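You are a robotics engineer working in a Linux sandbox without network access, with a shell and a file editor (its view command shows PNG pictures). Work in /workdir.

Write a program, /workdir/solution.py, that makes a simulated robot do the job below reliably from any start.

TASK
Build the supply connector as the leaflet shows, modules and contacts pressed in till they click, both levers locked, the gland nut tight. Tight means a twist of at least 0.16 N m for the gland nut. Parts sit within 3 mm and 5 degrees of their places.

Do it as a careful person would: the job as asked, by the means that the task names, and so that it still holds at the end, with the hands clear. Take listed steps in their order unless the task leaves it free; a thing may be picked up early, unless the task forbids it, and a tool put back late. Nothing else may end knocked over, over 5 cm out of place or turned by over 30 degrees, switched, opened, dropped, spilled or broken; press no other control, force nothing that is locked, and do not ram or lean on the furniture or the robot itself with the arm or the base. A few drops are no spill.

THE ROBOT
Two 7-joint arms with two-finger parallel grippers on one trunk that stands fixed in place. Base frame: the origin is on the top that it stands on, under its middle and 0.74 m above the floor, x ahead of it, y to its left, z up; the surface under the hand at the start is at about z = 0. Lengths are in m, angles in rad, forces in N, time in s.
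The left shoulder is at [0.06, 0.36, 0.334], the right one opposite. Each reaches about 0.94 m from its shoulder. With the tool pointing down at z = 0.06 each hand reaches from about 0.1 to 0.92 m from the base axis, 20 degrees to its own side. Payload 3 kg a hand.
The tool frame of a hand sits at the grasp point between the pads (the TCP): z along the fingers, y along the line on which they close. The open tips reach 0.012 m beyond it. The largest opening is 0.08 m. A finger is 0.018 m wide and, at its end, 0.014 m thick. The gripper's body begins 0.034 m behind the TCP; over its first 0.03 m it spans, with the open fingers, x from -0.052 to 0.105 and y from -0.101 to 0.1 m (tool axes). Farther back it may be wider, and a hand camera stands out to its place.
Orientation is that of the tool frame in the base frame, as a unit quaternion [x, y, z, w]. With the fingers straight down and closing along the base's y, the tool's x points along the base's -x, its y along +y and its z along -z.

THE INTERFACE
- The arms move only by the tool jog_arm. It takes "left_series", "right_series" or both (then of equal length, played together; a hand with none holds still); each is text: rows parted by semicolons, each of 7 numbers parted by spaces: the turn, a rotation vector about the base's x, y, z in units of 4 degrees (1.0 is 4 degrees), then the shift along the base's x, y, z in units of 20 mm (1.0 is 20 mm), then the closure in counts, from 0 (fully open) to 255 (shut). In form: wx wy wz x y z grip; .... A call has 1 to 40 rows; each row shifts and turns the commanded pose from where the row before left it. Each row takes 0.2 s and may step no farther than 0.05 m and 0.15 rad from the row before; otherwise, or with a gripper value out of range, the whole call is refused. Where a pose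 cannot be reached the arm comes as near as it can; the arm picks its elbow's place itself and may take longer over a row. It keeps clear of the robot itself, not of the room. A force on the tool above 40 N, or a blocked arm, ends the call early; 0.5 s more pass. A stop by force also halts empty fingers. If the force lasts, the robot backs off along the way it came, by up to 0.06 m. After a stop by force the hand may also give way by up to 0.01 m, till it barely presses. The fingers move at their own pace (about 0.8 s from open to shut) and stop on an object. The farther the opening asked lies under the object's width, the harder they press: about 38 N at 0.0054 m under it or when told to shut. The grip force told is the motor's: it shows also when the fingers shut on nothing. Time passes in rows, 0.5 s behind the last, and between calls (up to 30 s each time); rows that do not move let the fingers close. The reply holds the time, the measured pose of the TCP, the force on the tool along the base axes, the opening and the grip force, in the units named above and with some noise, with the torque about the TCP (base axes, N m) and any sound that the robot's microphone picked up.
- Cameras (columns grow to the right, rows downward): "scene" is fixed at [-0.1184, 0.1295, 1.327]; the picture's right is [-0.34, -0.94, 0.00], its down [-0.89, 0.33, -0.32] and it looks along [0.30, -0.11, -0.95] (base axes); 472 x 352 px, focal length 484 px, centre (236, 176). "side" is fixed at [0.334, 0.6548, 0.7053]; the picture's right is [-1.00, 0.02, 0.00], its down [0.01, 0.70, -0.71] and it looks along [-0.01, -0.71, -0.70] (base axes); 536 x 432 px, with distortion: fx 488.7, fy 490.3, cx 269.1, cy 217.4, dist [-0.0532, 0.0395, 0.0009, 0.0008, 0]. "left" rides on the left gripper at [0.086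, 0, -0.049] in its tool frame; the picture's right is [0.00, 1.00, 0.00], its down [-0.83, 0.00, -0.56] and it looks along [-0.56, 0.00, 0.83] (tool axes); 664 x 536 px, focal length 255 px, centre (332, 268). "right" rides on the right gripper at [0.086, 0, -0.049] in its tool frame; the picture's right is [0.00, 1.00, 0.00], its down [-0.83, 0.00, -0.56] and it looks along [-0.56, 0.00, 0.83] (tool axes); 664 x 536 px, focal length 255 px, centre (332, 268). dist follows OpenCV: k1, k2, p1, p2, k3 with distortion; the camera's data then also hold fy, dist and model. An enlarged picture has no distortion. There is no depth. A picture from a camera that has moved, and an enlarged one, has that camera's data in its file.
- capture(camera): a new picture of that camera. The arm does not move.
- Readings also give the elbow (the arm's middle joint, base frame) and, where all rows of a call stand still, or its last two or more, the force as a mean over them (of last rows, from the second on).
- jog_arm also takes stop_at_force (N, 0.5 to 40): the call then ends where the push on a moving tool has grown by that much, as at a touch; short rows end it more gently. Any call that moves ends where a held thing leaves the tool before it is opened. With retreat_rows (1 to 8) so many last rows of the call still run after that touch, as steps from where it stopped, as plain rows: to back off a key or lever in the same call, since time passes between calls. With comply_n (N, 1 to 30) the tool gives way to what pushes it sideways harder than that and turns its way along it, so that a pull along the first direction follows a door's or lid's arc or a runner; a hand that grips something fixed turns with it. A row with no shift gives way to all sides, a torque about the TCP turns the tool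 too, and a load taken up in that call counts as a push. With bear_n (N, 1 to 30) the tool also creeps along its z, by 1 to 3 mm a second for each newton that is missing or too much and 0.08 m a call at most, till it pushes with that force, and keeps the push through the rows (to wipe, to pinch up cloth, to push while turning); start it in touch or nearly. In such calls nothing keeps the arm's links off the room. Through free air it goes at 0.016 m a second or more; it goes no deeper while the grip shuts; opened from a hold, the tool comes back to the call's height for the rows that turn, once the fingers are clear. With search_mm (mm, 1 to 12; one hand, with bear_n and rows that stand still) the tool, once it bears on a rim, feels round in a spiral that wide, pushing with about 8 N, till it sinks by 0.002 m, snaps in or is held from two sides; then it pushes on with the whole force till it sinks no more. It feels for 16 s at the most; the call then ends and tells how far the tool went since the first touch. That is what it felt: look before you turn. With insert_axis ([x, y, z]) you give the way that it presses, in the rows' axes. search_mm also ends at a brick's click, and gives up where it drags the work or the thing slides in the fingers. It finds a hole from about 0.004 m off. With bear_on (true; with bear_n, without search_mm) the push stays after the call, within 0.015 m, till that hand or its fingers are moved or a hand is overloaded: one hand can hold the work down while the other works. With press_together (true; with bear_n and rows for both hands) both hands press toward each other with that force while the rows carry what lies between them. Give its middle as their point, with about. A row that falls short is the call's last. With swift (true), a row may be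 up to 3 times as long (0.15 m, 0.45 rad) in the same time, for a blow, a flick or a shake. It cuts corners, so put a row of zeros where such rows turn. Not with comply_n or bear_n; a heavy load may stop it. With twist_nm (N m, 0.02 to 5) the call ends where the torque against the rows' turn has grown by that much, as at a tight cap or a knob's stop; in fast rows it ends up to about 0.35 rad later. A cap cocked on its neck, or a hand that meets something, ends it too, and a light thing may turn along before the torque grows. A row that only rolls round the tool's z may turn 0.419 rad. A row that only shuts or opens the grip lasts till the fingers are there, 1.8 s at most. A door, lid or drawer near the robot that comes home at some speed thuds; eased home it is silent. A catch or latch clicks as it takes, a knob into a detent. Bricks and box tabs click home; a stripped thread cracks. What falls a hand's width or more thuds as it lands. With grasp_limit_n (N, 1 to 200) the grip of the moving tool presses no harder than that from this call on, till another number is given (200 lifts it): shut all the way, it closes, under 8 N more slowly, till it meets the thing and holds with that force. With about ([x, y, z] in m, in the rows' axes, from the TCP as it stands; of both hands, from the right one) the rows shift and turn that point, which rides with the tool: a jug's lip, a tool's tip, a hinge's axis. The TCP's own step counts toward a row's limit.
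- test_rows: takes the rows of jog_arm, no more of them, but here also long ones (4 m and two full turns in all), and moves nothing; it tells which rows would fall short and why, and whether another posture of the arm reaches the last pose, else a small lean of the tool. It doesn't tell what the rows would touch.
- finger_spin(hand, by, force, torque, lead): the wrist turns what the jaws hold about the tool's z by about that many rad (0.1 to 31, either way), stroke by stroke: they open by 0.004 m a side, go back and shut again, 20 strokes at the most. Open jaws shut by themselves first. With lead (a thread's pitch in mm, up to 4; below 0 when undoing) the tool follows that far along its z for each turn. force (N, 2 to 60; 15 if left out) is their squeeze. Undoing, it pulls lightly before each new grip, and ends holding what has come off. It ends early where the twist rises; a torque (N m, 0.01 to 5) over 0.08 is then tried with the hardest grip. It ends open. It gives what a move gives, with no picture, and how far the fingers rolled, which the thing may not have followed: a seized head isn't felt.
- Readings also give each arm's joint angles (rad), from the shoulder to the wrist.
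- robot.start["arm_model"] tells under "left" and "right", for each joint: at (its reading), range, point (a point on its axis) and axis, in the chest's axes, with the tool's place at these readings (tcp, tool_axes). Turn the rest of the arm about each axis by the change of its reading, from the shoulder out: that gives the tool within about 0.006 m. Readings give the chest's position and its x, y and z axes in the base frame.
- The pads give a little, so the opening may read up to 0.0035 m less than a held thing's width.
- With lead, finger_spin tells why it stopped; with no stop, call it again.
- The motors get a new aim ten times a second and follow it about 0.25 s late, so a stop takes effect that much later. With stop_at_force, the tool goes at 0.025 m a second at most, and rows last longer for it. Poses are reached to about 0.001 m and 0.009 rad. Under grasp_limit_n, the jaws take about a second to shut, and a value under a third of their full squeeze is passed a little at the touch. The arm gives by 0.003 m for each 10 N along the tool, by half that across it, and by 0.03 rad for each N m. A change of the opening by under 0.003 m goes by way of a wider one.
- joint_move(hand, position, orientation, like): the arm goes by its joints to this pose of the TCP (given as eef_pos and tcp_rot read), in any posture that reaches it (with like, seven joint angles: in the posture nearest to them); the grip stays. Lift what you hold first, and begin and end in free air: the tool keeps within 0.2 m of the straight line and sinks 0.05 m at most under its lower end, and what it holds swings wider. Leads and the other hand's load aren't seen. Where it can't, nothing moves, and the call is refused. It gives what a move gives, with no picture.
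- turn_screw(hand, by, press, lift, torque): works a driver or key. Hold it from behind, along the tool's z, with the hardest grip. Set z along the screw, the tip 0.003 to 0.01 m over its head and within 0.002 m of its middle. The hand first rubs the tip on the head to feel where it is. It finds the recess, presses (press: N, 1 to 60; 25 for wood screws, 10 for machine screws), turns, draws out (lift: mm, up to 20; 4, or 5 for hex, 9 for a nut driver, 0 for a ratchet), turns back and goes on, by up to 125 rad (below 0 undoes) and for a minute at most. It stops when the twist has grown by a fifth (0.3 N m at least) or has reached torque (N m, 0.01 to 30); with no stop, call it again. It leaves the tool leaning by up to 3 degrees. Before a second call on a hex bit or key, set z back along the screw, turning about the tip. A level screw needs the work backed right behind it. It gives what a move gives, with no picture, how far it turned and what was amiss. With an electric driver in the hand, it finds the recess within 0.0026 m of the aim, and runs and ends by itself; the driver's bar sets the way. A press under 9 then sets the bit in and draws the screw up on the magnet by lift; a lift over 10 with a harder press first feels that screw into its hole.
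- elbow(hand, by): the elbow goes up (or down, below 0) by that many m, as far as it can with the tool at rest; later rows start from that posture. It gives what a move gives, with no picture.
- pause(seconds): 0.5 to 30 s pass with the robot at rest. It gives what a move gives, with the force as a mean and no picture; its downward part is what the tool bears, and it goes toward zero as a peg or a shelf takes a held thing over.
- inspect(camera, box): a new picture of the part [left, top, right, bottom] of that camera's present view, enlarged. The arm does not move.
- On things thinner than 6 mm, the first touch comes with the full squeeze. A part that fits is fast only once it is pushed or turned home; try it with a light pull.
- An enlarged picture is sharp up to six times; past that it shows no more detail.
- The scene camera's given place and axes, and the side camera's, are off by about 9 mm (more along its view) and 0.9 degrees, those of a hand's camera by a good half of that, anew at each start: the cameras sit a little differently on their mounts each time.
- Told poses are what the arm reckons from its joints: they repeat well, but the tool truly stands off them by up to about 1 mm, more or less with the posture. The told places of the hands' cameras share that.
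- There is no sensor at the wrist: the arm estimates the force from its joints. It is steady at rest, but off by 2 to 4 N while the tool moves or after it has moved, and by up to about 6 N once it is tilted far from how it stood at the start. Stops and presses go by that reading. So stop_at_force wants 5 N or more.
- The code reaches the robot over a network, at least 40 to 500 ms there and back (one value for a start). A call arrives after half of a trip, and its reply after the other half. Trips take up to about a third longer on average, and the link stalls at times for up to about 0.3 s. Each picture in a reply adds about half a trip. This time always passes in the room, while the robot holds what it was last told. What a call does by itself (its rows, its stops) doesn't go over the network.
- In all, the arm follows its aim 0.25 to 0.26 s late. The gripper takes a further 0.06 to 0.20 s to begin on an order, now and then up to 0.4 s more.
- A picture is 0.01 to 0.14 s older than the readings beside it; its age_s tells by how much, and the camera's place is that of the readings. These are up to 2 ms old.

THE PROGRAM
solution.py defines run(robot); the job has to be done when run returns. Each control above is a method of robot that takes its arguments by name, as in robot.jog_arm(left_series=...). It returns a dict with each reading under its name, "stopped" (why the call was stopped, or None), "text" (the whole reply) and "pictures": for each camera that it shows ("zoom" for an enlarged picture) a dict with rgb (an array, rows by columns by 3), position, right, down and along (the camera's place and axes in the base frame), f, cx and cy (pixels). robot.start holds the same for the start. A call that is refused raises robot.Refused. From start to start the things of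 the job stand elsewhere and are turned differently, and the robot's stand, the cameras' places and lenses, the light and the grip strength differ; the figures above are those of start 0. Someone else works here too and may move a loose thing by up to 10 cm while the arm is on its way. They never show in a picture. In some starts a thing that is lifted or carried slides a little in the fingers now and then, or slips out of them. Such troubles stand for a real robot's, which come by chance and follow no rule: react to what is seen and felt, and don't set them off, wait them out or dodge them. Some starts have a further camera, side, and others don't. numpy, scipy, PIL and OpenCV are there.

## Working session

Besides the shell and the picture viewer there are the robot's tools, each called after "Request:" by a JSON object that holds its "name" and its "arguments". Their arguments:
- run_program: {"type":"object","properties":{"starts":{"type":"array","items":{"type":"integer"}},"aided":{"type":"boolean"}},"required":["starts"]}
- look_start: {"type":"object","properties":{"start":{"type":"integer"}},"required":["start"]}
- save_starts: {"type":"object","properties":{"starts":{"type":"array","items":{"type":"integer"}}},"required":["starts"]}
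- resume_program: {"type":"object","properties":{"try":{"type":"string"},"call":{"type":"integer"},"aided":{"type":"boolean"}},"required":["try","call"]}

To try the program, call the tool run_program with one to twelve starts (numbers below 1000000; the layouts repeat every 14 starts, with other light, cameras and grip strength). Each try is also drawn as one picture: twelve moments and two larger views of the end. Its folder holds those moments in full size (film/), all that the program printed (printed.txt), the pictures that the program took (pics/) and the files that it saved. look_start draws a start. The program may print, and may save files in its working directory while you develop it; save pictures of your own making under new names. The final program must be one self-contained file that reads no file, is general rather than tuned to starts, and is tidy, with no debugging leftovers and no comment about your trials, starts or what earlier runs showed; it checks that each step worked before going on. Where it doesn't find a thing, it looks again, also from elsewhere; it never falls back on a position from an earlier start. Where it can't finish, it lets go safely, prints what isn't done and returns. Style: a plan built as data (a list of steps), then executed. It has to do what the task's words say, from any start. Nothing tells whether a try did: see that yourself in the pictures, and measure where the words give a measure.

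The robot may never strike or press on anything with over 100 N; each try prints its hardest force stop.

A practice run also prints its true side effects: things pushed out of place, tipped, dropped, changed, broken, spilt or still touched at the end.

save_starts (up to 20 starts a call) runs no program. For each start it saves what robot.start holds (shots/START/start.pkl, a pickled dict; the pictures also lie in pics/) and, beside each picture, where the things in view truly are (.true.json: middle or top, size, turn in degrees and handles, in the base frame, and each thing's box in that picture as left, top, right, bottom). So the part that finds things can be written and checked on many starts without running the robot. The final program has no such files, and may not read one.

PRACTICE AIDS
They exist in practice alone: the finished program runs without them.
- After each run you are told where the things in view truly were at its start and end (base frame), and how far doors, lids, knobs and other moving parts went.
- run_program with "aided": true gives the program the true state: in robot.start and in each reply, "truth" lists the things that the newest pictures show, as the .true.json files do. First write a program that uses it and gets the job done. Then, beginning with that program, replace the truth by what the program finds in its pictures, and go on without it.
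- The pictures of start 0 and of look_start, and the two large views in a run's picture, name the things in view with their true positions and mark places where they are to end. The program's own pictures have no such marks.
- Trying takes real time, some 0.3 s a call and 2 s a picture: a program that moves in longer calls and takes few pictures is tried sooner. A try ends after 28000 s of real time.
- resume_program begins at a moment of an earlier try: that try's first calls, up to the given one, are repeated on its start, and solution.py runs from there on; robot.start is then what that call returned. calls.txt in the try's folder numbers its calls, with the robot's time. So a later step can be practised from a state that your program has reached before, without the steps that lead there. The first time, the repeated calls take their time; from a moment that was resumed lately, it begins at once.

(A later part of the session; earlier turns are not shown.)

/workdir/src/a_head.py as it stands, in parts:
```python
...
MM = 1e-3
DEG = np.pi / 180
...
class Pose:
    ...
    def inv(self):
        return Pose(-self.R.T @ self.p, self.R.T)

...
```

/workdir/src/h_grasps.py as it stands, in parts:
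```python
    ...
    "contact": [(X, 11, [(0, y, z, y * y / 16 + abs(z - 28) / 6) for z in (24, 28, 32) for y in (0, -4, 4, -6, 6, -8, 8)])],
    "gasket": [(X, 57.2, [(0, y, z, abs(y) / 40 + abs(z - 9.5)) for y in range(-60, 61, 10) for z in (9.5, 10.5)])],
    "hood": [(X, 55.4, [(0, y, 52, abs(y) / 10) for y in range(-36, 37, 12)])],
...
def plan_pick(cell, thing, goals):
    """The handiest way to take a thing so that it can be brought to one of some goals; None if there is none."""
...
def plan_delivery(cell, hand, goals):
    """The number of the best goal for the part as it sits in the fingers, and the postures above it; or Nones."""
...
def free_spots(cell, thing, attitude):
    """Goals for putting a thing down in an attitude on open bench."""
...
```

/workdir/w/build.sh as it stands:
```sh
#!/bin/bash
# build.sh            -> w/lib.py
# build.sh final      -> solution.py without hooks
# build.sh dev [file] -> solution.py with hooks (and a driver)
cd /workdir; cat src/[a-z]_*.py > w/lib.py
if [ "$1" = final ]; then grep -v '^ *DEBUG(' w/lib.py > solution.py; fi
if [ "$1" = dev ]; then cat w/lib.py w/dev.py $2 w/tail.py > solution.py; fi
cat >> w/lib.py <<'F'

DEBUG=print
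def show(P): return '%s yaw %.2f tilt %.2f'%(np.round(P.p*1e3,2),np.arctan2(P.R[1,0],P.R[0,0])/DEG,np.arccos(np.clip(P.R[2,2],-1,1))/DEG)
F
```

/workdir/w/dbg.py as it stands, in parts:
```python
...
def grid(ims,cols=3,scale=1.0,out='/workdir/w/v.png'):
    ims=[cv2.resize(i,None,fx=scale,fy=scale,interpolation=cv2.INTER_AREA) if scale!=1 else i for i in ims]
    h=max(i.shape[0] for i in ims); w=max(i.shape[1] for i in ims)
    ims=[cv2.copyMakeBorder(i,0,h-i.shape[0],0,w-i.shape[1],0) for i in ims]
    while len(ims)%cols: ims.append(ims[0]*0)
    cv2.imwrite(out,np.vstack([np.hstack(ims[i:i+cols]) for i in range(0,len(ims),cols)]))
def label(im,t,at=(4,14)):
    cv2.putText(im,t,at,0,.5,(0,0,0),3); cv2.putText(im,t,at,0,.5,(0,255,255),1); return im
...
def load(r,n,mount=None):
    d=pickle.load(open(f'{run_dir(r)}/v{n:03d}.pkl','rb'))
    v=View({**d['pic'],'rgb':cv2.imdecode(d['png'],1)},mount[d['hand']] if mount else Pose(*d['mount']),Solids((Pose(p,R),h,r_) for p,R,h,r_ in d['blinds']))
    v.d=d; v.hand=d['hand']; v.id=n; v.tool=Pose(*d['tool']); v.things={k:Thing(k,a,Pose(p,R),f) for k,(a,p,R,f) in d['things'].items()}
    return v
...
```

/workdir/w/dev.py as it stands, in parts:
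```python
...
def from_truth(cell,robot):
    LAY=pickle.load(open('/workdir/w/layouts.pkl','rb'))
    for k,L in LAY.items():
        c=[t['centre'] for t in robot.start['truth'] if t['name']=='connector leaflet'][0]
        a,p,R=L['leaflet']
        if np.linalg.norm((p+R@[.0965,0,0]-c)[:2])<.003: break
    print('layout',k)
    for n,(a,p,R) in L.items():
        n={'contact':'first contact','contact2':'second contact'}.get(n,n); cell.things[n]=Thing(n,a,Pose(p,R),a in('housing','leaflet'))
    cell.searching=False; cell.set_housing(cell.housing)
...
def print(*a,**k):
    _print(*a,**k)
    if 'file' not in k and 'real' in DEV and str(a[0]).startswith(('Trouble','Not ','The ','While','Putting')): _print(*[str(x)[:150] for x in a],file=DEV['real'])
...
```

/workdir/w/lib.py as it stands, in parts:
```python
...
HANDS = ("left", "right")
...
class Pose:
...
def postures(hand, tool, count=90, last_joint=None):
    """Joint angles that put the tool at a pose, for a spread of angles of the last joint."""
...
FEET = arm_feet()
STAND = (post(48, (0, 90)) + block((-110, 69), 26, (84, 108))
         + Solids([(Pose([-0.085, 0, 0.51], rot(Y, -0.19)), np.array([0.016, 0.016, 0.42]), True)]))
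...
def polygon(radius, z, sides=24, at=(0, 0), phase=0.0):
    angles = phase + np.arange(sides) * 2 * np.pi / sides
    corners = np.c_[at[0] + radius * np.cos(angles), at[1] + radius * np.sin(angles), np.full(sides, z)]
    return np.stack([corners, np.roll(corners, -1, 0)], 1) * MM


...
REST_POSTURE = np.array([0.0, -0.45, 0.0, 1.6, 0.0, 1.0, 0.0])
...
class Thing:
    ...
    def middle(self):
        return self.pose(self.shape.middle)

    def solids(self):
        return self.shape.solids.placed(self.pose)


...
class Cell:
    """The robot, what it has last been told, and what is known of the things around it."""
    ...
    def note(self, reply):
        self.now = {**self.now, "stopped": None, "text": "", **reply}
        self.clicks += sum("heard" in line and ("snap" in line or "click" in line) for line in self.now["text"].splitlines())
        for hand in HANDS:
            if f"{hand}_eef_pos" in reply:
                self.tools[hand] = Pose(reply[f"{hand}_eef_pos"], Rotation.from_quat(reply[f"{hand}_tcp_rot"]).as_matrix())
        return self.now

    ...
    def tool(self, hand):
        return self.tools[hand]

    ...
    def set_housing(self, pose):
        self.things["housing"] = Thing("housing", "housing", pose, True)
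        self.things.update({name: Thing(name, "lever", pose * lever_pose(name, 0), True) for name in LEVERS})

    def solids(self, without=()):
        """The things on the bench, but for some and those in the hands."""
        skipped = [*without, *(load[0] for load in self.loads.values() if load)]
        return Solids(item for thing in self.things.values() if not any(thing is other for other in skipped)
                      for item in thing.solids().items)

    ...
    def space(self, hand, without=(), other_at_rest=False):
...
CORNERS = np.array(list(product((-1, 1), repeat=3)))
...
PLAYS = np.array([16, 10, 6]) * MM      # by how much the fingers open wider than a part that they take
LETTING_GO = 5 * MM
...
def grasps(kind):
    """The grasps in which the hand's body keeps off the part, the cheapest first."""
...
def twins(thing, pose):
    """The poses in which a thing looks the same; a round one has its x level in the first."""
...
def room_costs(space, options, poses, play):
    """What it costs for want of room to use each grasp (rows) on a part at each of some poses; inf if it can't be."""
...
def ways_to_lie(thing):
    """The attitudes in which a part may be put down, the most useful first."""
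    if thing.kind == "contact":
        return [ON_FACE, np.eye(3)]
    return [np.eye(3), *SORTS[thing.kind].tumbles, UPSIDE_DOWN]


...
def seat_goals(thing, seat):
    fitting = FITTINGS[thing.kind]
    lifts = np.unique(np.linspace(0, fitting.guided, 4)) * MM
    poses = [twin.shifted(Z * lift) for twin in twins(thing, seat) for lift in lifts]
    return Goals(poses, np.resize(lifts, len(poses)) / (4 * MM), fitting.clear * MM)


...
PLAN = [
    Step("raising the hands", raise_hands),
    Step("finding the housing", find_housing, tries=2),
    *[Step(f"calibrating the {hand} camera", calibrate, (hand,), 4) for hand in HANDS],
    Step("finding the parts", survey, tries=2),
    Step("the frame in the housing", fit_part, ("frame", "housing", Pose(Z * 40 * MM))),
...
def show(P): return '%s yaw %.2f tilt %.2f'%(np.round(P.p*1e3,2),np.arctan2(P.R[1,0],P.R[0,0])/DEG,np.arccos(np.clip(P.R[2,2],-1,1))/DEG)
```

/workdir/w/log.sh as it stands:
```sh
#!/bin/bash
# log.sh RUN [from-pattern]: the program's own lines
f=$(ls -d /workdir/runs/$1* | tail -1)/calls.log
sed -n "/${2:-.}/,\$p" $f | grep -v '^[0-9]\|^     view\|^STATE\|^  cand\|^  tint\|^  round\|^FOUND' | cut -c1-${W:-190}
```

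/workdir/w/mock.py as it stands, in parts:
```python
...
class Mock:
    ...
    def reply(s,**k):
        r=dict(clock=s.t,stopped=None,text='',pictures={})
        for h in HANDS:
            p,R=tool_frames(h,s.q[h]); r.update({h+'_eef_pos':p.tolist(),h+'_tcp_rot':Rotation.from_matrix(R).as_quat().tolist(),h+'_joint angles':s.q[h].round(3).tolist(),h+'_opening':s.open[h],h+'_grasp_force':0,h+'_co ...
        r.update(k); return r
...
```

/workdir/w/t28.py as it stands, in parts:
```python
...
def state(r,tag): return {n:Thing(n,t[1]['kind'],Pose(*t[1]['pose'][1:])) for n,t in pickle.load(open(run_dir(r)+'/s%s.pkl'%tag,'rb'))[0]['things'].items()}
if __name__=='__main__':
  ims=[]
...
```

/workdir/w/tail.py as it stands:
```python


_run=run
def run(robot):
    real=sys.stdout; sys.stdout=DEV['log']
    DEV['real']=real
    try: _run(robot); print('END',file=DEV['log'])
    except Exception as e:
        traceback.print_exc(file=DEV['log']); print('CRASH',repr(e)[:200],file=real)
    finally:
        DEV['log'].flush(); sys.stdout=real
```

```bash
cd /workdir && ls runs/036_start54 | grep -v '^v[0-9]' | head -50; grep -n -i "40 N\|above\|overload\|backed" runs/036*/calls.log | cut -c1-400 | head; W=200 w/log.sh 036 | head -150
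```

```text
calls.log
calls.txt
film
film.png
pics
printed.txt
s0_0.pkl
s10_0.pkl
s11_0.pkl
s12_0.pkl
s13_0.pkl
s14_0.pkl
s14_1.pkl
s14_2.pkl
s14_3.pkl
s14_4.pkl
s14_5.pkl
s14_6.pkl
s1_0.pkl
s2_0.pkl
s3_0.pkl
s4_0.pkl
s5_0.pkl
s6_0.pkl
s6_1.pkl
s7_0.pkl
s8_0.pkl
s9_0.pkl
solution.py
===== raising the hands 0 step 0 cpu 0
===== finding the housing 0 step 1 cpu 0
housing [253.8  -74.67   3.23] yaw -0.10 tilt 0.00 0.555824469261465
===== calibrating the left camera 0 step 2 cpu 1
calib left [-1.5385  2.855   2.8186] [ 0.0137 -0.4684 -0.3613] [255.72 -80.57   1.39] yaw -0.01 tilt 0.00 0.8758650836544019
===== calibrating the right camera 0 step 3 cpu 6
calib right [ 4.7774 -1.8312  9.0593] [0.0483 0.0109 0.3501] [255.45 -79.85  -0.11] yaw 0.01 tilt 0.00 0.2640686275370888
===== finding the parts 0 step 4 cpu 11
leaflet [514.45 -94.36   2.71] yaw -4.98 tilt 0.00 0.47906945613434276
===== the frame in the housing 0 step 5 cpu 50
pick frame ('left', '[ 0.   0.  23.5] yaw 90.00 tilt 180.00', 55, np.float64(1.5))
loose frame [395.98 -13.02   0.  ] yaw -133.47 tilt 0.00 moved [-1.3  0.3  0. ] 0.46 287
gripped 38.0 [-0.0834 -0.1791  0.4   ]
held frame moved [-0.4  0.6 -1.8] [-0. -0.  0.] 0.71 312
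held frame moved [-0.   0.  -0.1] [-0.1 -0.  -0. ] 0.68 290
host housing [255.42 -80.55   2.17] yaw -0.31 tilt 0.00 moved [-0.  -0.7  2.2] 0.62 219
held frame moved [ 0.  -0.   0.1] [-0.1  0.   0. ] 0.66 290
host housing [255.46 -80.61   1.43] yaw -0.10 tilt 0.00 moved [ 0.  -0.8  1.4] 0.63 251
in [-0.3  0.4  0.3] [ 0.  -1.4  0.5] lift 0.0
bear [-0.1 -0.   0.3] [-0.7  0.6  6.7] 0
host housing [255.75 -80.46   2.01] yaw -0.13 tilt 0.00 moved [ 0.3 -0.6  2. ] 0.63 437
seated frame [255.83 -80.66  41.68] yaw -0.13 tilt 0.00 [ 0.1 -0.2 -0.3] 0.75 267 clicks 0
===== the beige module in the frame 0 step 6 cpu 51
pick beige module ('left', '[ 0.   0.  30.5] yaw 90.00 tilt 180.00', 46, np.float64(1.2))
loose beige module [457.98 157.1    0.  ] yaw 53.59 tilt 0.00 moved [ 0.7 -0.6  0. ] 0.40 168
Trouble with the beige module in the frame: the beige module is not where it was
===== the beige module in the frame 1 step 6 cpu 52
pick beige module ('left', '[ 0.   0.  30.5] yaw 90.00 tilt 180.00', 46, np.float64(1.2))
loose beige module [457.99 156.88   0.  ] yaw 53.10 tilt 0.00 moved [ 1.5 -0.9  0. ] 0.40 168
gripped 29.4 [-0.1888  0.2191 -0.1   ]
held beige module moved [ 2.3  0.4 -2.4] [ 0.  -1.  -0.1] 0.61 169
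held beige module moved [0.1 0.  0. ] [ 0.   0.2 -0.1] 0.61 170
host frame [255.5  -80.67  41.61] yaw -0.19 tilt 0.00 moved [ 0.1 -0.8  1.6] 0.75 144
held beige module moved [ 0.1 -0.1 -0.1] [ 0.  -0.1  0.2] 0.61 170
host frame [255.71 -80.74  41.82] yaw -0.13 tilt 0.00 moved [ 0.3 -0.9  1.8] 0.52 131
in [-0.1  0.   4.5] [-0.3  0.5  1.5] lift 2.3
host frame [256.15 -81.03  41.52] yaw -0.14 tilt 0.00 moved [ 0.7 -1.2  1.5] 0.75 194
seated beige module [256.36 -29.64  48.61] yaw -0.15 tilt 0.00 [ 0.1 -0.1  4.1] 0.65 151 clicks 0
host frame [256.01 -81.15  41.55] yaw -0.20 tilt 0.00 moved [ 0.6 -1.3  1.5] 0.63 241
pressed -2.2 [-6.6  5.7 26.5] 1
host frame [256.37 -81.52  41.51] yaw -0.16 tilt 0.00 moved [ 0.9 -1.7  1.5] 0.63 213
seated beige module [256.57 -29.43  45.3 ] yaw -0.06 tilt 0.00 [0.1 0.6 0.8] 0.66 149 clicks 1
===== the blue module in the frame 0 step 7 cpu 57
pick blue module ('left', '[ 0.   0.  30.5] yaw 90.00 tilt 180.00', 46, np.float64(2.3))
loose blue module [282.58 396.35   0.  ] yaw -108.81 tilt 0.00 moved [-2.2  0.4  0. ] 0.44 144
gripped 29.4 [ 0.0188 -0.0458  0.2   ]
held blue module moved [ 0.4  0.4 -2.3] [ 0.1 -1.   0.1] 0.61 146
EXC 156 joint_move it found no way there; nothing moved
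EXC from [0.607, 0.183, -0.922, 2.751, -2.665, -0.314, -1.091] to [0.704, -0.262, -0.664, 2.836, -1.624, 0.31, -1.295]  feet links ['330@29', '377@0', '175@21', '158@0'] hand 112@0 stand links ['309@0
held blue module moved [ 0.3 -0.  -0. ] [0.  0.2 0. ] 0.60 142
host frame [256.35 -81.48  41.59] yaw -0.17 tilt 0.00 moved [ 0.9 -1.6  1.6] 0.63 166
held blue module moved [ 0. -0. -0.] [-0. -0. -0.] 0.57 127
host frame [256.54 -81.33  41.82] yaw -0.20 tilt 0.00 moved [ 1.1 -1.5  1.8] 0.63 121
in [-0.5  0.6  5.1] [-4.5 -1.8  0.4] lift 0.0
bear [-0.2  0.2  0.4] [-9.1  4.7 20.4] 1
host frame [256.59 -81.71  41.53] yaw -0.07 tilt 0.00 moved [ 1.1 -1.9  1.5] 0.73 129
seated blue module [256.74 -50.72  44.82] yaw -0.34 tilt 0.00 [0.1 0.1 0.3] 0.69 117 clicks 1
===== the black module in the frame 0 step 8 cpu 58
pick black module ('right', '[ 0.   0.  30.5] yaw 90.00 tilt 180.00', 46, np.float64(1.7))
loose black module [296.34 175.38   4.  ] yaw -142.11 tilt 0.00 moved [-0.6  1.   0. ] 0.69 120
gripped 29.9 [-0.3393 -0.1825  0.5   ]
held black module moved [-0.6  0.5 -0.1] [-0.1  0.1 -0. ] 0.68 121
held black module moved [-0.2  0.1 -0. ] [-0.1 -0.1 -0.2] 0.64 121
host frame [256.39 -80.67  39.81] yaw -0.00 tilt 0.00 moved [ 0.9 -0.8 -0.2] 0.76 245
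held black module moved [ 0. -0. -0.] [-0.1 -0.  -0.1] 0.65 121
host frame [256.57 -80.59  39.92] yaw 0.00 tilt 0.00 moved [ 1.1 -0.7 -0.1] 0.77 217
in [-0.4  0.8  3.7] [-0.7 -1.1 -0.9] lift 0.0
bear [-0.3  1.  -0.8] [-7.1 -5.2 27.4] 1
host frame [256.35 -80.46  39.67] yaw -0.00 tilt 0.00 moved [ 0.9 -0.6 -0.3] 0.70 138
seated black module [256.37 -70.04  42.64] yaw 0.11 tilt 0.00 [ 0.   0.1 -0. ] 0.55 100 clicks 1
===== the green module in the frame 0 step 9 cpu 59
pick green module ('left', '[ 0.   0.  30.5] yaw 90.00 tilt 180.00', 46, np.float64(1.2))
loose green module [427.07  86.41   0.  ] yaw -20.17 tilt 0.00 moved [-1.5 -0.8 -0. ] 0.42 148
gripped 29.4 [0.5295 0.1902 0.9   ]
held green module moved [ 1.2  0.9 -2.3] [-0.1 -0.7  0.1] 0.64 142
held green module moved [ 0.2 -0.  -0.1] [-0.   0.1 -0. ] 0.62 146
host frame [256.36 -81.29  41.63] yaw -0.10 tilt 0.00 moved [ 0.9 -1.4  1.6] 0.68 158
held green module moved [0.1 0.  0.1] [-0.1  0.2  0.1] 0.54 136
host frame [257.15 -81.11  42.8 ] yaw 0.05 tilt 0.00 moved [ 1.7 -1.3  2.8] 0.75 104
in [-1.  -0.1  3.7] [-4.8 -1.   1. ] lift 0.0
bear [-0.9 -0.2 -1.1] [-6.6  5.3 21.7] 1
host frame [256.51 -78.55  41.53] yaw -0.04 tilt 0.00 moved [1.1 1.3 1.5] 0.73 103
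seated green module [256.15 -88.7   48.  ] yaw -0.23 tilt 0.00 [-0.4  0.1  3.5] 0.42 121 clicks 1
===== the orange module in the frame 0 step 10 cpu 60
pick orange module ('right', '[ 0.   0.  30.5] yaw 90.00 tilt 180.00', 46, np.float64(2.2))
loose orange module [241.49 208.54   4.  ] yaw 141.77 tilt 0.00 moved [-0.4  0.6  0. ] 0.63 149
gripped 29.4 [ 0.0122 -0.1435  0.6   ]
held orange module moved [ 0.2 -0.  -1.4] [ 0.3 -1.1  0.1] 0.65 151
held orange module moved [ 0.2  0.  -0.1] [-0.1  0.2 -0.1] 0.65 151
host frame [256.22 -80.64  39.38] yaw 0.01 tilt 0.00 moved [ 0.8 -0.8 -0.6] 0.77 165
held orange module moved [ 0. -0.  0.] [-0.   0.  -0.1] 0.66 151
host frame [256.3  -80.67  39.86] yaw 0.07 tilt 0.00 moved [ 0.9 -0.8 -0.1] 0.73 127
in [-0.3  0.3  3.7] [ 1.  -1.2 -2.1] lift 0.0
bear [-0.1  1.  -1.1] [-0.6 -0.5 -2. ] 1
host frame [256.21 -80.27  39.41] yaw 0.08 tilt 0.00 moved [ 0.8 -0.4 -0.6] 0.77 126
seated orange module [ 256.38 -110.82   42.87] yaw 0.09 tilt 0.00 [0.1 0.3 0.5] 0.61 129 clicks 1
===== the white module in the frame 0 step 11 cpu 62
pick white module ('right', '[ 0.    0.91 30.38] yaw 90.00 tilt 165.00', 46, np.float64(2.9))
loose white module [ 58.03 164.22   0.  ] yaw -179.89 tilt 0.00 moved [-0.2  1.5  0. ] 0.56 137
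gripped 29.4 [ 0.0638 -0.0164 -0.0807]
held white module moved [ 0.   0.  -0.4] [ 0.3 -1.7  0.1] 0.62 118
EXC 267 joint_move it found no way there; nothing moved
EXC from [0.445, 0.005, 0.51, 2.714, -1.398, -0.07, 0.972] to [0.634, 0.078, -0.071, 2.646, -2.53, -0.364, 1.562]  feet links ['337@29', '396@0', '190@1', '215@29'] hand 152@29 stand links ['239@0', '
held white module moved [-0.1 -0.  -0.1] [ 0.1 -0.4  0.1] 0.59 118
host frame [256.45 -79.63  39.7 ] yaw -0.01 tilt 0.00 moved [ 1.   0.2 -0.3] 0.62 143
held white module moved [-0.1  0.   0.7] [-0.3  3.1 -0.3] 0.61 117
host frame [256.5  -79.87  39.83] yaw 0.06 tilt 0.00 moved [ 1.  -0.  -0.2] 0.64 127
in [-0.5 -0.3  3. ] [ 0.4 -0.3 -3.1] lift 0.0
bear [-0.4  0.  -0.9] [ 1.3  0.4 23.5] 1
host frame [256.12 -80.28  39.94] yaw -0.02 tilt 0.00 moved [ 0.7 -0.4 -0.1] 0.73 95
seated white module [ 256.   -132.81   43.67] yaw 0.09 tilt 0.00 [-0.1 -1.   0.7] 0.47 113 clicks 1
===== the first contact in the black module 0 step 12 cpu 63
pick first contact ('left', '[ 0.   0.  31.5] yaw -90.00 tilt 180.00', 27, np.float64(1.5))
loose first contact [162.21  -8.57  -0.  ] yaw 105.85 tilt 0.00 moved [-1.9 -0.6  0. ] 0.43 56
gripped 9.9 [0.2891 0.3747 0.8   ]
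held first contact moved [ 2.3 -0.  -3.5] [ 0.9 -1.7  0. ] 0.49 50
held first contact moved [-0.5 -0.   0.6] [-0.  1.  0.] 0.63 50
host black module [255.9  -70.27  44.7 ] yaw -0.06 tilt 0.00 moved [ 0.4 -0.7  1.7] 0.59 98
held first contact moved [ 0.1  0.  -0.1] [-0.  -0.1  0. ] 0.62 51
host black module [255.8  -70.49  44.92] yaw -0.05 tilt 0.00 moved [ 0.4 -0.9  1.9] 0.61 94
in [0.3 0.  5.2] [-0.2  0.4  1.6] lift 2.3
host black module [256.44 -70.34  45.12] yaw -0.36 tilt 0.00 moved [ 1.  -0.8  2.1] 0.57 83
seated first contact [264.13 -71.33  71.56] yaw -0.36 tilt 0.00 [ 0.2 -1.   6.4] 0.68 48 clicks 0
host black module [256.49 -70.27  44.89] yaw -0.44 tilt 0.00 moved [ 1.  -0.7  1.9] 0.68 85
pressed -3.0 [-3.4  5.2 28.7] 1
host black module [256.45 -71.17  45.8 ] yaw -0.25 tilt 0.00 moved [ 1.  -1.6  2.8] 0.54 84
seated first contact [263.78 -71.55  65.87] yaw -0.25 tilt 0.00 [-0.2 -0.3  0.1] 0.65 44 clicks 1
===== the second contact in the black module 0 step 13 cpu 68
pick second contact ('left', '[ 0.   0.  31.5] yaw 90.00 tilt 180.00', 27, np.float64(1.6))
loose second contact [ 322.2 -220.8    0. ] yaw 57.89 tilt 0.00 moved [ 1.1 -0.3  0. ] 0.44 55
gripped 9.9 [0.9018 0.3967 0.    ]
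held second contact moved [ 3.7  1.3 -3.7] [-0.3 -1.6 -0. ] 0.55 50
held second contact moved [-1.3 -0.   1. ] [0.2 1.  0. ] 0.50 60
host black module [257.3  -70.59  44.1 ] yaw -0.19 tilt 0.00 moved [ 1.9 -1.   1.1] 0.58 81
held second contact moved [ 0.8  0.  -0.6] [-0.1 -0.6  0. ] 0.47 57
host black module [257.02 -70.35  44.45] yaw -0.21 tilt 0.00 moved [ 1.6 -0.8  1.5] 0.64 76
in [-0.3  0.2 16.1] [-1.8 -0.5  2.2] lift 2.3
search [-1.3  0.   5.7] [-0.2  0.5  2.2] 0.08, -0.01]
right_opening: 0.0356
right_grasp_force: 0.0
right_joint angles: [0.0, -0.449, 0.002, 1.597, 0.0, 1.005, 0.002]
right_elbow: [-0.0031, -0.3599, 0.655]
chest position: [0.0, -0.0, 0.3338]
chest axes: [[1.0, 0.0, 0.0], [0.0, 1.0, 0.0], [0.0, 0.0, 1.0]]
stops so far: 1, the hardest at 43 N
host black module [257.23 -70.49  44.04] yaw -0.18 tilt 0.00 moved [ 1.8 -0.9  1. ] 0.60 68
seated second contact [249.41 -70.65  70.24] yaw -0.16 tilt 0.00 [-0.3 -0.2  6.2] 0.58 46 clicks 0
host black module [256.04 -70.96  44.53] yaw -0.08 tilt 0.00 moved [ 0.6 -1.4  1.5] 0.59 71
pressed -2.3 [-5.3  4.6 31.2] 1
host black module [255.87 -71.01  44.15] yaw -0.16 tilt 0.00 moved [ 0.4 -1.5  1.1] 0.52 66
```

```bash
cd /workdir && cat w/mock.py w/dbg.py; ls w
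```

```text
import pickle, numpy as np
from lib import *
class Mock:
    class Refused(Exception): pass
    def __init__(s,k):
        s.start=pickle.load(open(f'/workdir/shots/{k}/start.pkl','rb')); s.r=dict(s.start); s.t=0
        s.q={h:np.array(s.r[h+'_joint angles']) for h in HANDS}; s.open={h:.08 for h in HANDS}
        import json,glob
        s.start['truth']=[t for f in glob.glob(f'/workdir/shots/{k}/pics/*.true.json') for t in json.load(open(f))['things']]
        s.cmd={h:Pose(*tool_frames(h,s.q[h])) for h in HANDS}
    def reply(s,**k):
        r=dict(clock=s.t,stopped=None,text='',pictures={})
        for h in HANDS:
            p,R=tool_frames(h,s.q[h]); r.update({h+'_eef_pos':p.tolist(),h+'_tcp_rot':Rotation.from_matrix(R).as_quat().tolist(),h+'_joint angles':s.q[h].round(3).tolist(),h+'_opening':s.open[h],h+'_grasp_force':0,h+'_contact_force':[0,0,0]})
        r.update(k); return r
    def joint_move(s,hand,position,orientation,like):
        s.t+=1.3+1.3*np.abs(s.q[hand]-like).max(); s.q[hand]=np.array(like); s.cmd[hand]=Pose(*tool_frames(hand,s.q[hand])); return s.reply()
    def jog_arm(s,left_series=None,right_series=None,**k):
        h='left' if left_series else 'right'
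        for row in (left_series or right_series).split(';'):
            v=np.array(row.split(),float); c=s.cmd[h]; assert np.linalg.norm(v[3:6])*.02<=.05 and np.linalg.norm(v[:3])*4*DEG<=.15
            s.cmd[h]=Pose(c.p+v[3:6]*.02,turn(v[:3]*4*DEG)@c.R); q,ok=follow(h,s.q[h][None],s.cmd[h]); s.q[h]=q[0]; s.open[h]=.08*(1-v[6]/255); s.t+=.2
            if joint_room(q[0])<0 or not ok[0]: return s.reply(text='hand out of reach')
        return s.reply()
    def pic(s,h,box=(0,0,664,536)):
        c=Pose(*tool_frames(h,s.q[h]))*CAMERA; z=664/(box[2]-box[0])
        return dict(rgb=np.zeros((536,664,3),np.uint8),position=c.p,right=c.R[:,0],down=c.R[:,1],along=c.R[:,2],f=254.9*z,cx=(332-box[0])*z,cy=(268-box[1])*z)
    def capture(s,camera): return dict(text='',pictures={camera:s.pic(camera)})
    def inspect(s,camera,box): return dict(text='',pictures={'zoom':s.pic(camera,box)})
import cv2, numpy as np, json, glob, pickle
from lib import *
def overlay(view, items, others=None, gamma=0.7, zoom=1):
    g=(255*(view.rgb[...,::-1]/255.)**gamma).astype(np.uint8)
    g=cv2.resize(g,None,fx=zoom,fy=zoom,interpolation=cv2.INTER_CUBIC) if zoom!=1 else g.copy()
    for shape,pose in items:
        m=Marks(view,shape,pose,others or Solids(),0)
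        sup=Match([m],[np.eye(6)]).support(np.zeros(6)) if len(m.weight) else []
        for p,a,s in zip(m.pixels,m.across,sup):
            t=a[::-1]*[1,-1]*2; p=(p+.5)*zoom-.5
            cv2.line(g,tuple(np.round((p-t)*16).astype(int)),tuple(np.round((p+t)*16).astype(int)),(0,int(255*min(1,s*1.5)),int(255*min(1,2*(1-s)))),1,cv2.LINE_AA,4)
    return g
def grid(ims,cols=3,scale=1.0,out='/workdir/w/v.png'):
    ims=[cv2.resize(i,None,fx=scale,fy=scale,interpolation=cv2.INTER_AREA) if scale!=1 else i for i in ims]
    h=max(i.shape[0] for i in ims); w=max(i.shape[1] for i in ims)
    ims=[cv2.copyMakeBorder(i,0,h-i.shape[0],0,w-i.shape[1],0) for i in ims]
    while len(ims)%cols: ims.append(ims[0]*0)
    cv2.imwrite(out,np.vstack([np.hstack(ims[i:i+cols]) for i in range(0,len(ims),cols)]))
def label(im,t,at=(4,14)):
    cv2.putText(im,t,at,0,.5,(0,0,0),3); cv2.putText(im,t,at,0,.5,(0,255,255),1); return im
def old(n):
    import meas
    c=meas.L(n); R=c['R']
    return View(dict(position=c['t'],right=R[:,0],down=R[:,1],along=R[:,2],f=c['f'],cx=c['cx'],cy=c['cy'],rgb=c['rgb']))
def show(P): return '%s yaw %.2f tilt %.2f'%(np.round(P.p*1e3,2),np.arctan2(P.R[1,0],P.R[0,0])/DEG,np.arccos(np.clip(P.R[2,2],-1,1))/DEG)
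def run_dir(r): return sorted(glob.glob(f'/workdir/runs/{r}*'))[-1] if not str(r).startswith('/') else r
def load(r,n,mount=None):
    d=pickle.load(open(f'{run_dir(r)}/v{n:03d}.pkl','rb'))
    v=View({**d['pic'],'rgb':cv2.imdecode(d['png'],1)},mount[d['hand']] if mount else Pose(*d['mount']),Solids((Pose(p,R),h,r_) for p,R,h,r_ in d['blinds']))
    v.d=d; v.hand=d['hand']; v.id=n; v.tool=Pose(*d['tool']); v.things={k:Thing(k,a,Pose(p,R),f) for k,(a,p,R,f) in d['things'].items()}
    return v
def count(r): return len(glob.glob(run_dir(r)+'/v*.pkl'))
np.set_printoptions(precision=4,suppress=True,linewidth=200)
def mounts(r): return {h:Pose(*m) for h,m in pickle.load(open('/workdir/w/mounts.pkl','rb'))[run_dir(r)].items()}
def rect(v,P,ur,vr,s=0.2,step=10,gamma=.7):
    "plane z=0 of pose P; u along P.x, v along P.y; mm"
    u,w=np.meshgrid(np.arange(*ur,s),np.arange(*vr,s)); px=v.project(P(np.stack([u,w,0*u],-1)*MM)).astype(np.float32)
    g=cv2.remap(np.ascontiguousarray(v.rgb[...,::-1]),px,None,cv2.INTER_CUBIC); g=(255*(g/255.)**gamma).astype(np.uint8); o=g.copy()
    for a in range(-1000,1000,step):
        x=int(round((a-ur[0])/s)); y=int(round((a-vr[0])/s)); cv2.line(o,(x,0),(x,len(g)),(0,255,255)); cv2.line(o,(0,y),(g.shape[1],y),(0,255,255))
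    g=cv2.addWeighted(g,.8,o,.2,0)
    for a in range(-1000,1000,step):
        x=int(round((a-ur[0])/s)); y=int(round((a-vr[0])/s)); cv2.putText(g,str(a),(x+1,10),0,.33,(0,255,255)); cv2.putText(g,str(a),(0,y-1),0,.33,(0,255,255))
    return g
ba.py
build.sh
cmp.py
dbg.py
dev.py
e1.py
e2.py
e3.py
e4.py
e5.py
e6.py
e7.py
he0.pkl
k0.py
layouts.pkl
lib.py
lib0.py
log.sh
m0.png
m12.png
m4.png
m8.png
meas.py
mklay.py
mock.py
mont.py
mounts.pkl
pfit.py
st.png
stitch.py
t1.py
t10.py
t11.py
t12.py
t13.py
t14.py
t15.py
t16.py
t17.py
t18.py
t19.py
t2.py
t20.py
t21.py
t22.py
t23.py
t24.py
t25.py
t26.py
t27.py
t28.py
t29.py
t3.py
t4.py
t5.py
t6.py
t7.py
t8.py
t9.py
tail.py
truth.py
v.png
```

```bash
cd /workdir && w/build.sh && cat > w/t30.py <<'E'
from dbg import *
from mock import Mock
import lib
def cell_of(k):
    r=Mock(k); cell=Cell(r); L=pickle.load(open('/workdir/w/layouts.pkl','rb'))[k]
    for n,(a,p,R) in L.items():
        n={'contact':'first contact','contact2':'second contact'}.get(n,n); cell.things[n]=Thing(n,a,Pose(p,R),a in('housing','leaflet'))
    cell.searching=False; cell.set_housing(cell.housing)
    for h in HANDS: r.q[h]=REST_POSTURE.copy()
    cell.note(r.reply())
    return cell
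def seat(cell,st):
    n,h,s=st.arguments; cell.things[n].pose=cell.things[h].pose*s; cell.things[n].fitted=True
if __name__=='__main__':
    cell=cell_of(12)
    for st in PLAN[5:14]: seat(cell,st)
    g=cell.things['gasket']; print(show(g.pose))
    goals=seat_goals(g,cell.housing*Pose(Z*.036))
    sp=cell.space('left',[g],True); opts=grasps('gasket'); print(len(opts))
    starts=twins(g,g.pose)
    tk=np.stack([room_costs(sp,opts,starts,p) for p in PLAYS],2); lv=room_costs(sp,opts,goals.poses,LETTING_GO)
    print(np.isfinite(tk).any((1,2)).sum(),np.isfinite(lv).any(1).sum())
    for o,a,b in list(zip(opts,tk,lv))[:60:2]: print(show(o.tool),a.min().round(2),b.min().round(2))
E
cd w && python t30.py; python - <<'E'
import json,glob
for k in (0,1,2,3,20,21,1006,5003,77777,999999):
    T=[t for f in glob.glob(f'/workdir/shots/{k}/pics/*.true.json') for t in json.load(open(f))['things']]
    print(k,[(t['name'],t.get('centre'),t.get('size')) for t in T if 'housing' in t['name'] or 'base' in t['name']][:1])
E
```

```text
[ 197. -343.   10.] yaw -3.00 tilt 0.00
918
0 148
[ 0.  0. 13.] yaw 90.00 tilt 180.00 inf inf
[  0. -10.  13.] yaw 90.00 tilt 180.00 inf inf
[ 0. 10. 13.] yaw 90.00 tilt 180.00 inf inf
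[  0. -20.  13.] yaw 90.00 tilt 180.00 inf 0.35
[ 0. 20. 13.] yaw 90.00 tilt 180.00 inf inf
[  0. -30.  13.] yaw 90.00 tilt 180.00 inf 0.12
[ 0. 30. 13.] yaw 90.00 tilt 180.00 inf inf
[ 0.    0.91 12.88] yaw 90.00 tilt 165.00 inf inf
[ 0.   -0.91 12.88] yaw 90.00 tilt 165.00 inf inf
[  0. -40.  13.] yaw 90.00 tilt 180.00 inf 0.12
[ 0.  0. 14.] yaw 90.00 tilt 180.00 inf inf
[ 0. 40. 13.] yaw 90.00 tilt 180.00 inf inf
[ 0.   -9.09 12.88] yaw 90.00 tilt 165.00 inf inf
[  0.   -10.91  12.88] yaw 90.00 tilt 165.00 inf 0.33
[ 0.   10.91 12.88] yaw 90.00 tilt 165.00 inf 0.2
[ 0.    9.09 12.88] yaw 90.00 tilt 165.00 inf inf
[  0. -50.  13.] yaw 90.00 tilt 180.00 inf 0.12
[  0. -10.  14.] yaw 90.00 tilt 180.00 inf inf
[ 0. 10. 14.] yaw 90.00 tilt 180.00 inf inf
[ 0. 50. 13.] yaw 90.00 tilt 180.00 inf 0.33
[  0.   -19.09  12.88] yaw 90.00 tilt 165.00 inf inf
[  0.   -20.91  12.88] yaw 90.00 tilt 165.00 inf 0.2
[ 0.   20.91 12.88] yaw 90.00 tilt 165.00 inf 0.2
[ 0.   19.09 12.88] yaw 90.00 tilt 165.00 inf inf
[  0. -60.  13.] yaw 90.00 tilt 180.00 inf 0.12
[  0. -20.  14.] yaw 90.00 tilt 180.00 inf 0.31
[ 0. 20. 14.] yaw 90.00 tilt 180.00 inf inf
[ 0. 60. 13.] yaw 90.00 tilt 180.00 inf 0.12
[  0.   -29.09  12.88] yaw 90.00 tilt 165.00 inf inf
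[  0.   -30.91  12.88] yaw 90.00 tilt 165.00 inf 0.2
0 []
1 []
2 []
3 []
20 []
21 []
1006 []
5003 []
77777 []
999999 []
```

```bash
cd /workdir && python - <<'E'
import re
p='src/h_grasps.py'; s=open(p).read()
s=s.replace('''for y in range(-60, 61, 10) for z in (9.5, 10.5)])],''','''for y in range(-60, 61, 10) for z in (9.5, 10.5)]),
               (Y, 5.2, [(x, y, 10.5, 3 + abs(x) / 10) for x in (-10, 0, 10) for y in (-79.5, 79.5)]),
               (X, 5.2, [(x, y, 10.5, 3 + abs(y) / 30) for x in (-26, 26) for y in (-30, 0, 30)])],''')
open(p,'w').write(s)
E
w/build.sh; cat > w/t31.py <<'E'
from t30 import *
import time,sys
lib.DEBUG=lambda *a:None
for k in map(int,sys.argv[1:]):
    cell=cell_of(k); out=[]
    for st in PLAN[5:]:
        if st.action is not fit_part: continue
        n,h,s=st.arguments; th=cell.things[n]; t=time.time(); txt=''
        for _ in range(3):
            goals=seat_goals(th,cell.things[h].pose*s); pk=plan_pick(cell,th,goals)
            if pk: 
                g=pk.grasp; cell.loads[pk.hand]=th,g.tool.inv(); th.width=g.width; cell.now[pk.hand+'_opening']=g.width
                cell.robot.q[pk.hand]=pk.postures[0]; cell.now[pk.hand+'_joint angles']=pk.postures[0]
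                num,q=plan_delivery(cell,pk.hand,goals); cell.loads[pk.hand]=None; cell.robot.q[pk.hand]=REST_POSTURE; cell.note(cell.robot.reply())
                lean=np.arccos(-g.tool.R[2,2])/DEG
                txt+='%s%d/w%d+%d/l%s'%(pk.hand[0],round(lean),g.width*1e3,round((pk.opening-g.width)*1e3),'X' if num is None else '%.0f'%((goals.poses[num].p[2]-(cell.things[h].pose*s).p[2])*1e3)); break
            for att in ways_to_lie(th):
                goals=free_spots(cell,th,att); pk=plan_pick(cell,th,goals)
                if pk: break
            if not pk: txt+='IMPOSSIBLE'; break
            g=pk.grasp; cell.loads[pk.hand]=th,g.tool.inv(); th.width=g.width; cell.now[pk.hand+'_opening']=g.width
            num,q=plan_delivery(cell,pk.hand,goals); cell.loads[pk.hand]=None; cell.note(cell.robot.reply())
            txt+='RE[%s%d/w%d+%d]'%(pk.hand[0],round(np.arccos(-g.tool.R[2,2])/DEG),g.width*1e3,round((pk.opening-g.width)*1e3)); th.pose=goals.poses[num]
        out.append('%s:%s%s'%(n[:4],txt,'(%ds)'%(time.time()-t) if time.time()-t>3 else '')); seat(cell,st)
    print(k,' '.join(out),flush=True)
E
cd w; (python t31.py 0 1 2 3 4 5 6 > /tmp/a.txt 2>&1 &  python t31.py 7 8 9 10 11 12 13 > /tmp/b.txt 2>&1; wait); cat /tmp/a.txt /tmp/b.txt
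```

```text
0 fram:l0/w38+16/l0 beig:r0/w30+16/l0 blue:l0/w30+16/l0 blac:r0/w30+16/l0 gree:r0/w30+16/l0 oran:r30/w30+16/l0 whit:l0/w30+16/l0 firs:l0/w11+16/l0(4s) seco:l0/w11+16/l0(6s) gask:l0/w57+16/l0 hood:r0/w55+16/l0 plug:l0/w18+16/l2(4s) nut:r0/w34+16/l0
1 fram:l0/w38+16/l0 beig:l0/w30+16/l0 blue:l0/w30+16/l0 blac:l15/w30+16/l0 gree:l15/w30+16/l0 oran:l0/w30+16/l0 whit:RE[l0/w18+16]l0/w30+16/l0(3s) firs:l0/w11+16/l0(3s) seco:l40/w11+16/l0(9s) gask:r0/w57+16/l0 hood:r15/w55+16/l0 plug:r15/w18+16/l3(7s) nut:r15/w34+16/l0
2 fram:l0/w38+16/l0 beig:r30/w18+16/l0 blue:r0/w30+16/l0 blac:r0/w30+16/l0 gree:l0/w30+16/l0 oran:l0/w30+16/l0 whit:r15/w30+16/l0 firs:l0/w11+16/l0(5s) seco:l0/w11+16/l0(3s) gask:l0/w57+16/l0 hood:r0/w55+16/l0 plug:l15/w18+16/l3 nut:r15/w34+16/l0(3s)
3 fram:l0/w38+16/l0 beig:l15/w30+16/l0 blue:l0/w30+16/l0 blac:l0/w30+16/l0 gree:l0/w30+16/l0 oran:l0/w30+16/l0 whit:l0/w30+16/l0 firs:l0/w11+16/l0(5s) seco:r0/w11+16/l0(11s) gask:r15/w57+16/l5 hood:r15/w55+16/l0 plug:r15/w18+16/l3(7s) nut:r15/w34+16/l0
4 fram:l0/w38+16/l0 beig:l0/w30+16/l0 blue:l0/w30+16/l0 blac:l0/w30+16/l0 gree:IMPOSSIBLE(7s) oran:l30/w30+16/l0 whit:l0/w30+16/l0 firs:l0/w11+16/l0(3s) seco:l15/w11+16/l0(3s) gask:r15/w57+16/l5 hood:l15/w55+16/l0 plug:r15/w18+16/l3(6s) nut:r15/w34+16/l0(3s)
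5 fram:l0/w38+16/l0 beig:l0/w30+16/l0 blue:l0/w30+16/l0 blac:l0/w30+16/l0 gree:r15/w30+16/l0 oran:l0/w30+16/l0 whit:l0/w30+16/l0 firs:l0/w11+16/l0(4s) seco:r15/w11+16/l0(4s) gask:r15/w57+16/l0 hood:r15/w55+16/l0 plug:r15/w18+16/l3(7s) nut:r15/w34+16/l0(3s)
6 fram:l0/w38+16/l0 beig:l50/w30+16/l0 blue:l50/w30+16/l0 blac:l0/w30+16/l0 gree:l0/w30+16/l0 oran:r50/w30+16/l0 whit:l0/w30+16/l0 firs:l0/w11+16/l0(3s) seco:l30/w11+16/l2(4s) gask:r15/w57+16/l5 hood:r30/w55+16/l0 plug:r15/w18+16/l3(6s) nut:r15/w34+16/l0(3s)
7 fram:l0/w38+16/l0 beig:r0/w18+16/l0 blue:l0/w30+16/l0 blac:l0/w30+16/l0 gree:l0/w30+16/l0 oran:l30/w30+16/l0 whit:l15/w30+16/l0 firs:l0/w11+16/l0(5s) seco:r50/w11+16/l0(3s) gask:l0/w57+16/l0 hood:IMPOSSIBLE plug:l0/w18+16/l2(4s) nut:l30/w34+16/l0
8 fram:l0/w38+16/l0 beig:r0/w30+16/l0 blue:l0/w30+16/l0 blac:r0/w30+16/l0 gree:r15/w30+16/l0 oran:r0/w30+16/l0 whit:l0/w30+16/l0 firs:r0/w11+16/l0(11s) seco:l0/w11+16/l0(5s) gask:l0/w57+16/l0 hood:IMPOSSIBLE plug:l0/w18+16/l2(6s) nut:r0/w34+16/l0
9 fram:IMPOSSIBLE(3s) beig:r0/w30+16/l0 blue:l0/w30+16/l0 blac:r15/w30+16/l0 gree:l0/w30+16/l0 oran:l30/w30+16/l0 whit:l0/w30+16/l0 firs:r0/w11+16/l0(5s) seco:IMPOSSIBLE(12s) gask:RE[l0/w5+16]l0/w57+16/l0(8s) hood:l0/w55+16/l0 plug:r0/w18+16/l2(4s) nut:r0/w34+16/l0
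10 fram:l0/w38+16/l0 beig:l0/w30+16/l0 blue:IMPOSSIBLE(4s) blac:l0/w30+16/l0 gree:r0/w30+16/l0 oran:l0/w30+16/l0 whit:l0/w30+16/l0 firs:l0/w11+16/l0(4s) seco:l0/w11+16/l0(4s) gask:l0/w57+16/l0 hood:r0/w55+16/l0 plug:r0/w18+16/l2(3s) nut:IMPOSSIBLE(9s)
11 fram:l0/w38+16/l0 beig:l0/w30+16/l0 blue:l0/w30+16/l0 blac:r30/w30+16/l0 gree:l0/w30+16/l0 oran:l15/w30+16/l0 whit:l0/w30+16/l0 firs:l0/w11+16/l0(4s) seco:l0/w11+16/l0(4s) gask:RE[l0/w5+16]l0/w57+16/l0(8s) hood:r0/w55+16/l0 plug:r0/w18+16/l2(5s) nut:r0/w34+16/l0
12 fram:l0/w38+16/l0 beig:l0/w30+16/l0 blue:l0/w30+16/l0 blac:r0/w30+16/l0 gree:l0/w30+16/l0 oran:r0/w30+16/l0 whit:l0/w30+16/l0 firs:l0/w11+16/l0(3s) seco:l0/w11+16/l0(3s) gask:IMPOSSIBLE(11s) hood:r0/w55+16/l0 plug:r0/w18+16/l2(3s) nut:l0/w34+16/l0
13 fram:l0/w38+16/l0 beig:l40/w30+16/l0 blue:l0/w30+16/l0 blac:l0/w30+16/l0 gree:l0/w30+16/l0 oran:l0/w30+16/l0 whit:l0/w30+16/l0 firs:l0/w11+16/l0(4s) seco:r0/w11+16/l0(3s) gask:RE[r0/w5+16]r0/w57+16/l0(7s) hood:IMPOSSIBLE plug:l0/w18+16/l2(5s) nut:l0/w34+16/l0
```

```bash
cd /workdir && cat > w/t32.py <<'E'
from t30 import *
def topmap(cell,centre,span=.34,px=420,mark=None):
    g=np.full((px,px,3),255,np.uint8); s=px/span
    to=lambda P:np.c_[px/2-(P[:,1]-centre[1])*s,px/2-(P[:,0]-centre[0])*s]
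    its=[(it,(150,150,150),'') for it in (FEET+STAND).items]+[(it,(0,0,255) if t.name==mark else (200,100,0),t.name) for t in cell.things.values() for it in t.solids().items]
    for (pose,half,rd),c,n in its:
        pts=pose((polygon(1/MM,0,24)[:,:1]+[Z,-Z] if rd else CORNERS).reshape(-1,3)*half)
        cv2.polylines(g,[cv2.convexHull(to(pts).astype(np.int32))],True,c,1,cv2.LINE_AA)
    for t in cell.things.values(): cv2.putText(g,t.name[:6],tuple(to(t.middle[None])[0].astype(int)),0,.35,(0,0,0))
    return g
if __name__=='__main__':
  ims=[]
  for k,n in ((4,'green module'),(7,'hood'),(8,'hood'),(9,'frame'),(9,'second contact'),(10,'blue module'),(10,'nut'),(12,'gasket'),(13,'hood')):
    cell=cell_of(k)
    for st in PLAN[5:]:
        if st.action is fit_part:
            if st.arguments[0]==n: break
            seat(cell,st)
    print(k,n,show(cell.things[n].pose)); ims.append(label(topmap(cell,cell.things[n].middle,mark=n),'%d %s'%(k,n)))
  grid(ims,3)
E
cd w; python t32.py
```

```text
4 green module [141. 277.   0.] yaw 64.00 tilt 0.00
7 hood [ 178. -601.    0.] yaw -102.00 tilt 0.00
8 hood [ 268. -537.    0.] yaw -95.00 tilt 0.00
9 frame [396.69  38.94   0.  ] yaw 170.00 tilt 0.00
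9 second contact [ 164.7 -302.     5. ] yaw 1.00 tilt 90.00
10 blue module [ 58.93 200.57   9.  ] yaw -85.00 tilt 90.00
10 nut [  76. -235.    0.] yaw 81.00 tilt 0.00
12 gasket [ 197. -343.   10.] yaw -3.00 tilt 0.00
13 hood [ 197. -497.    0.] yaw -107.00 tilt 0.00
```

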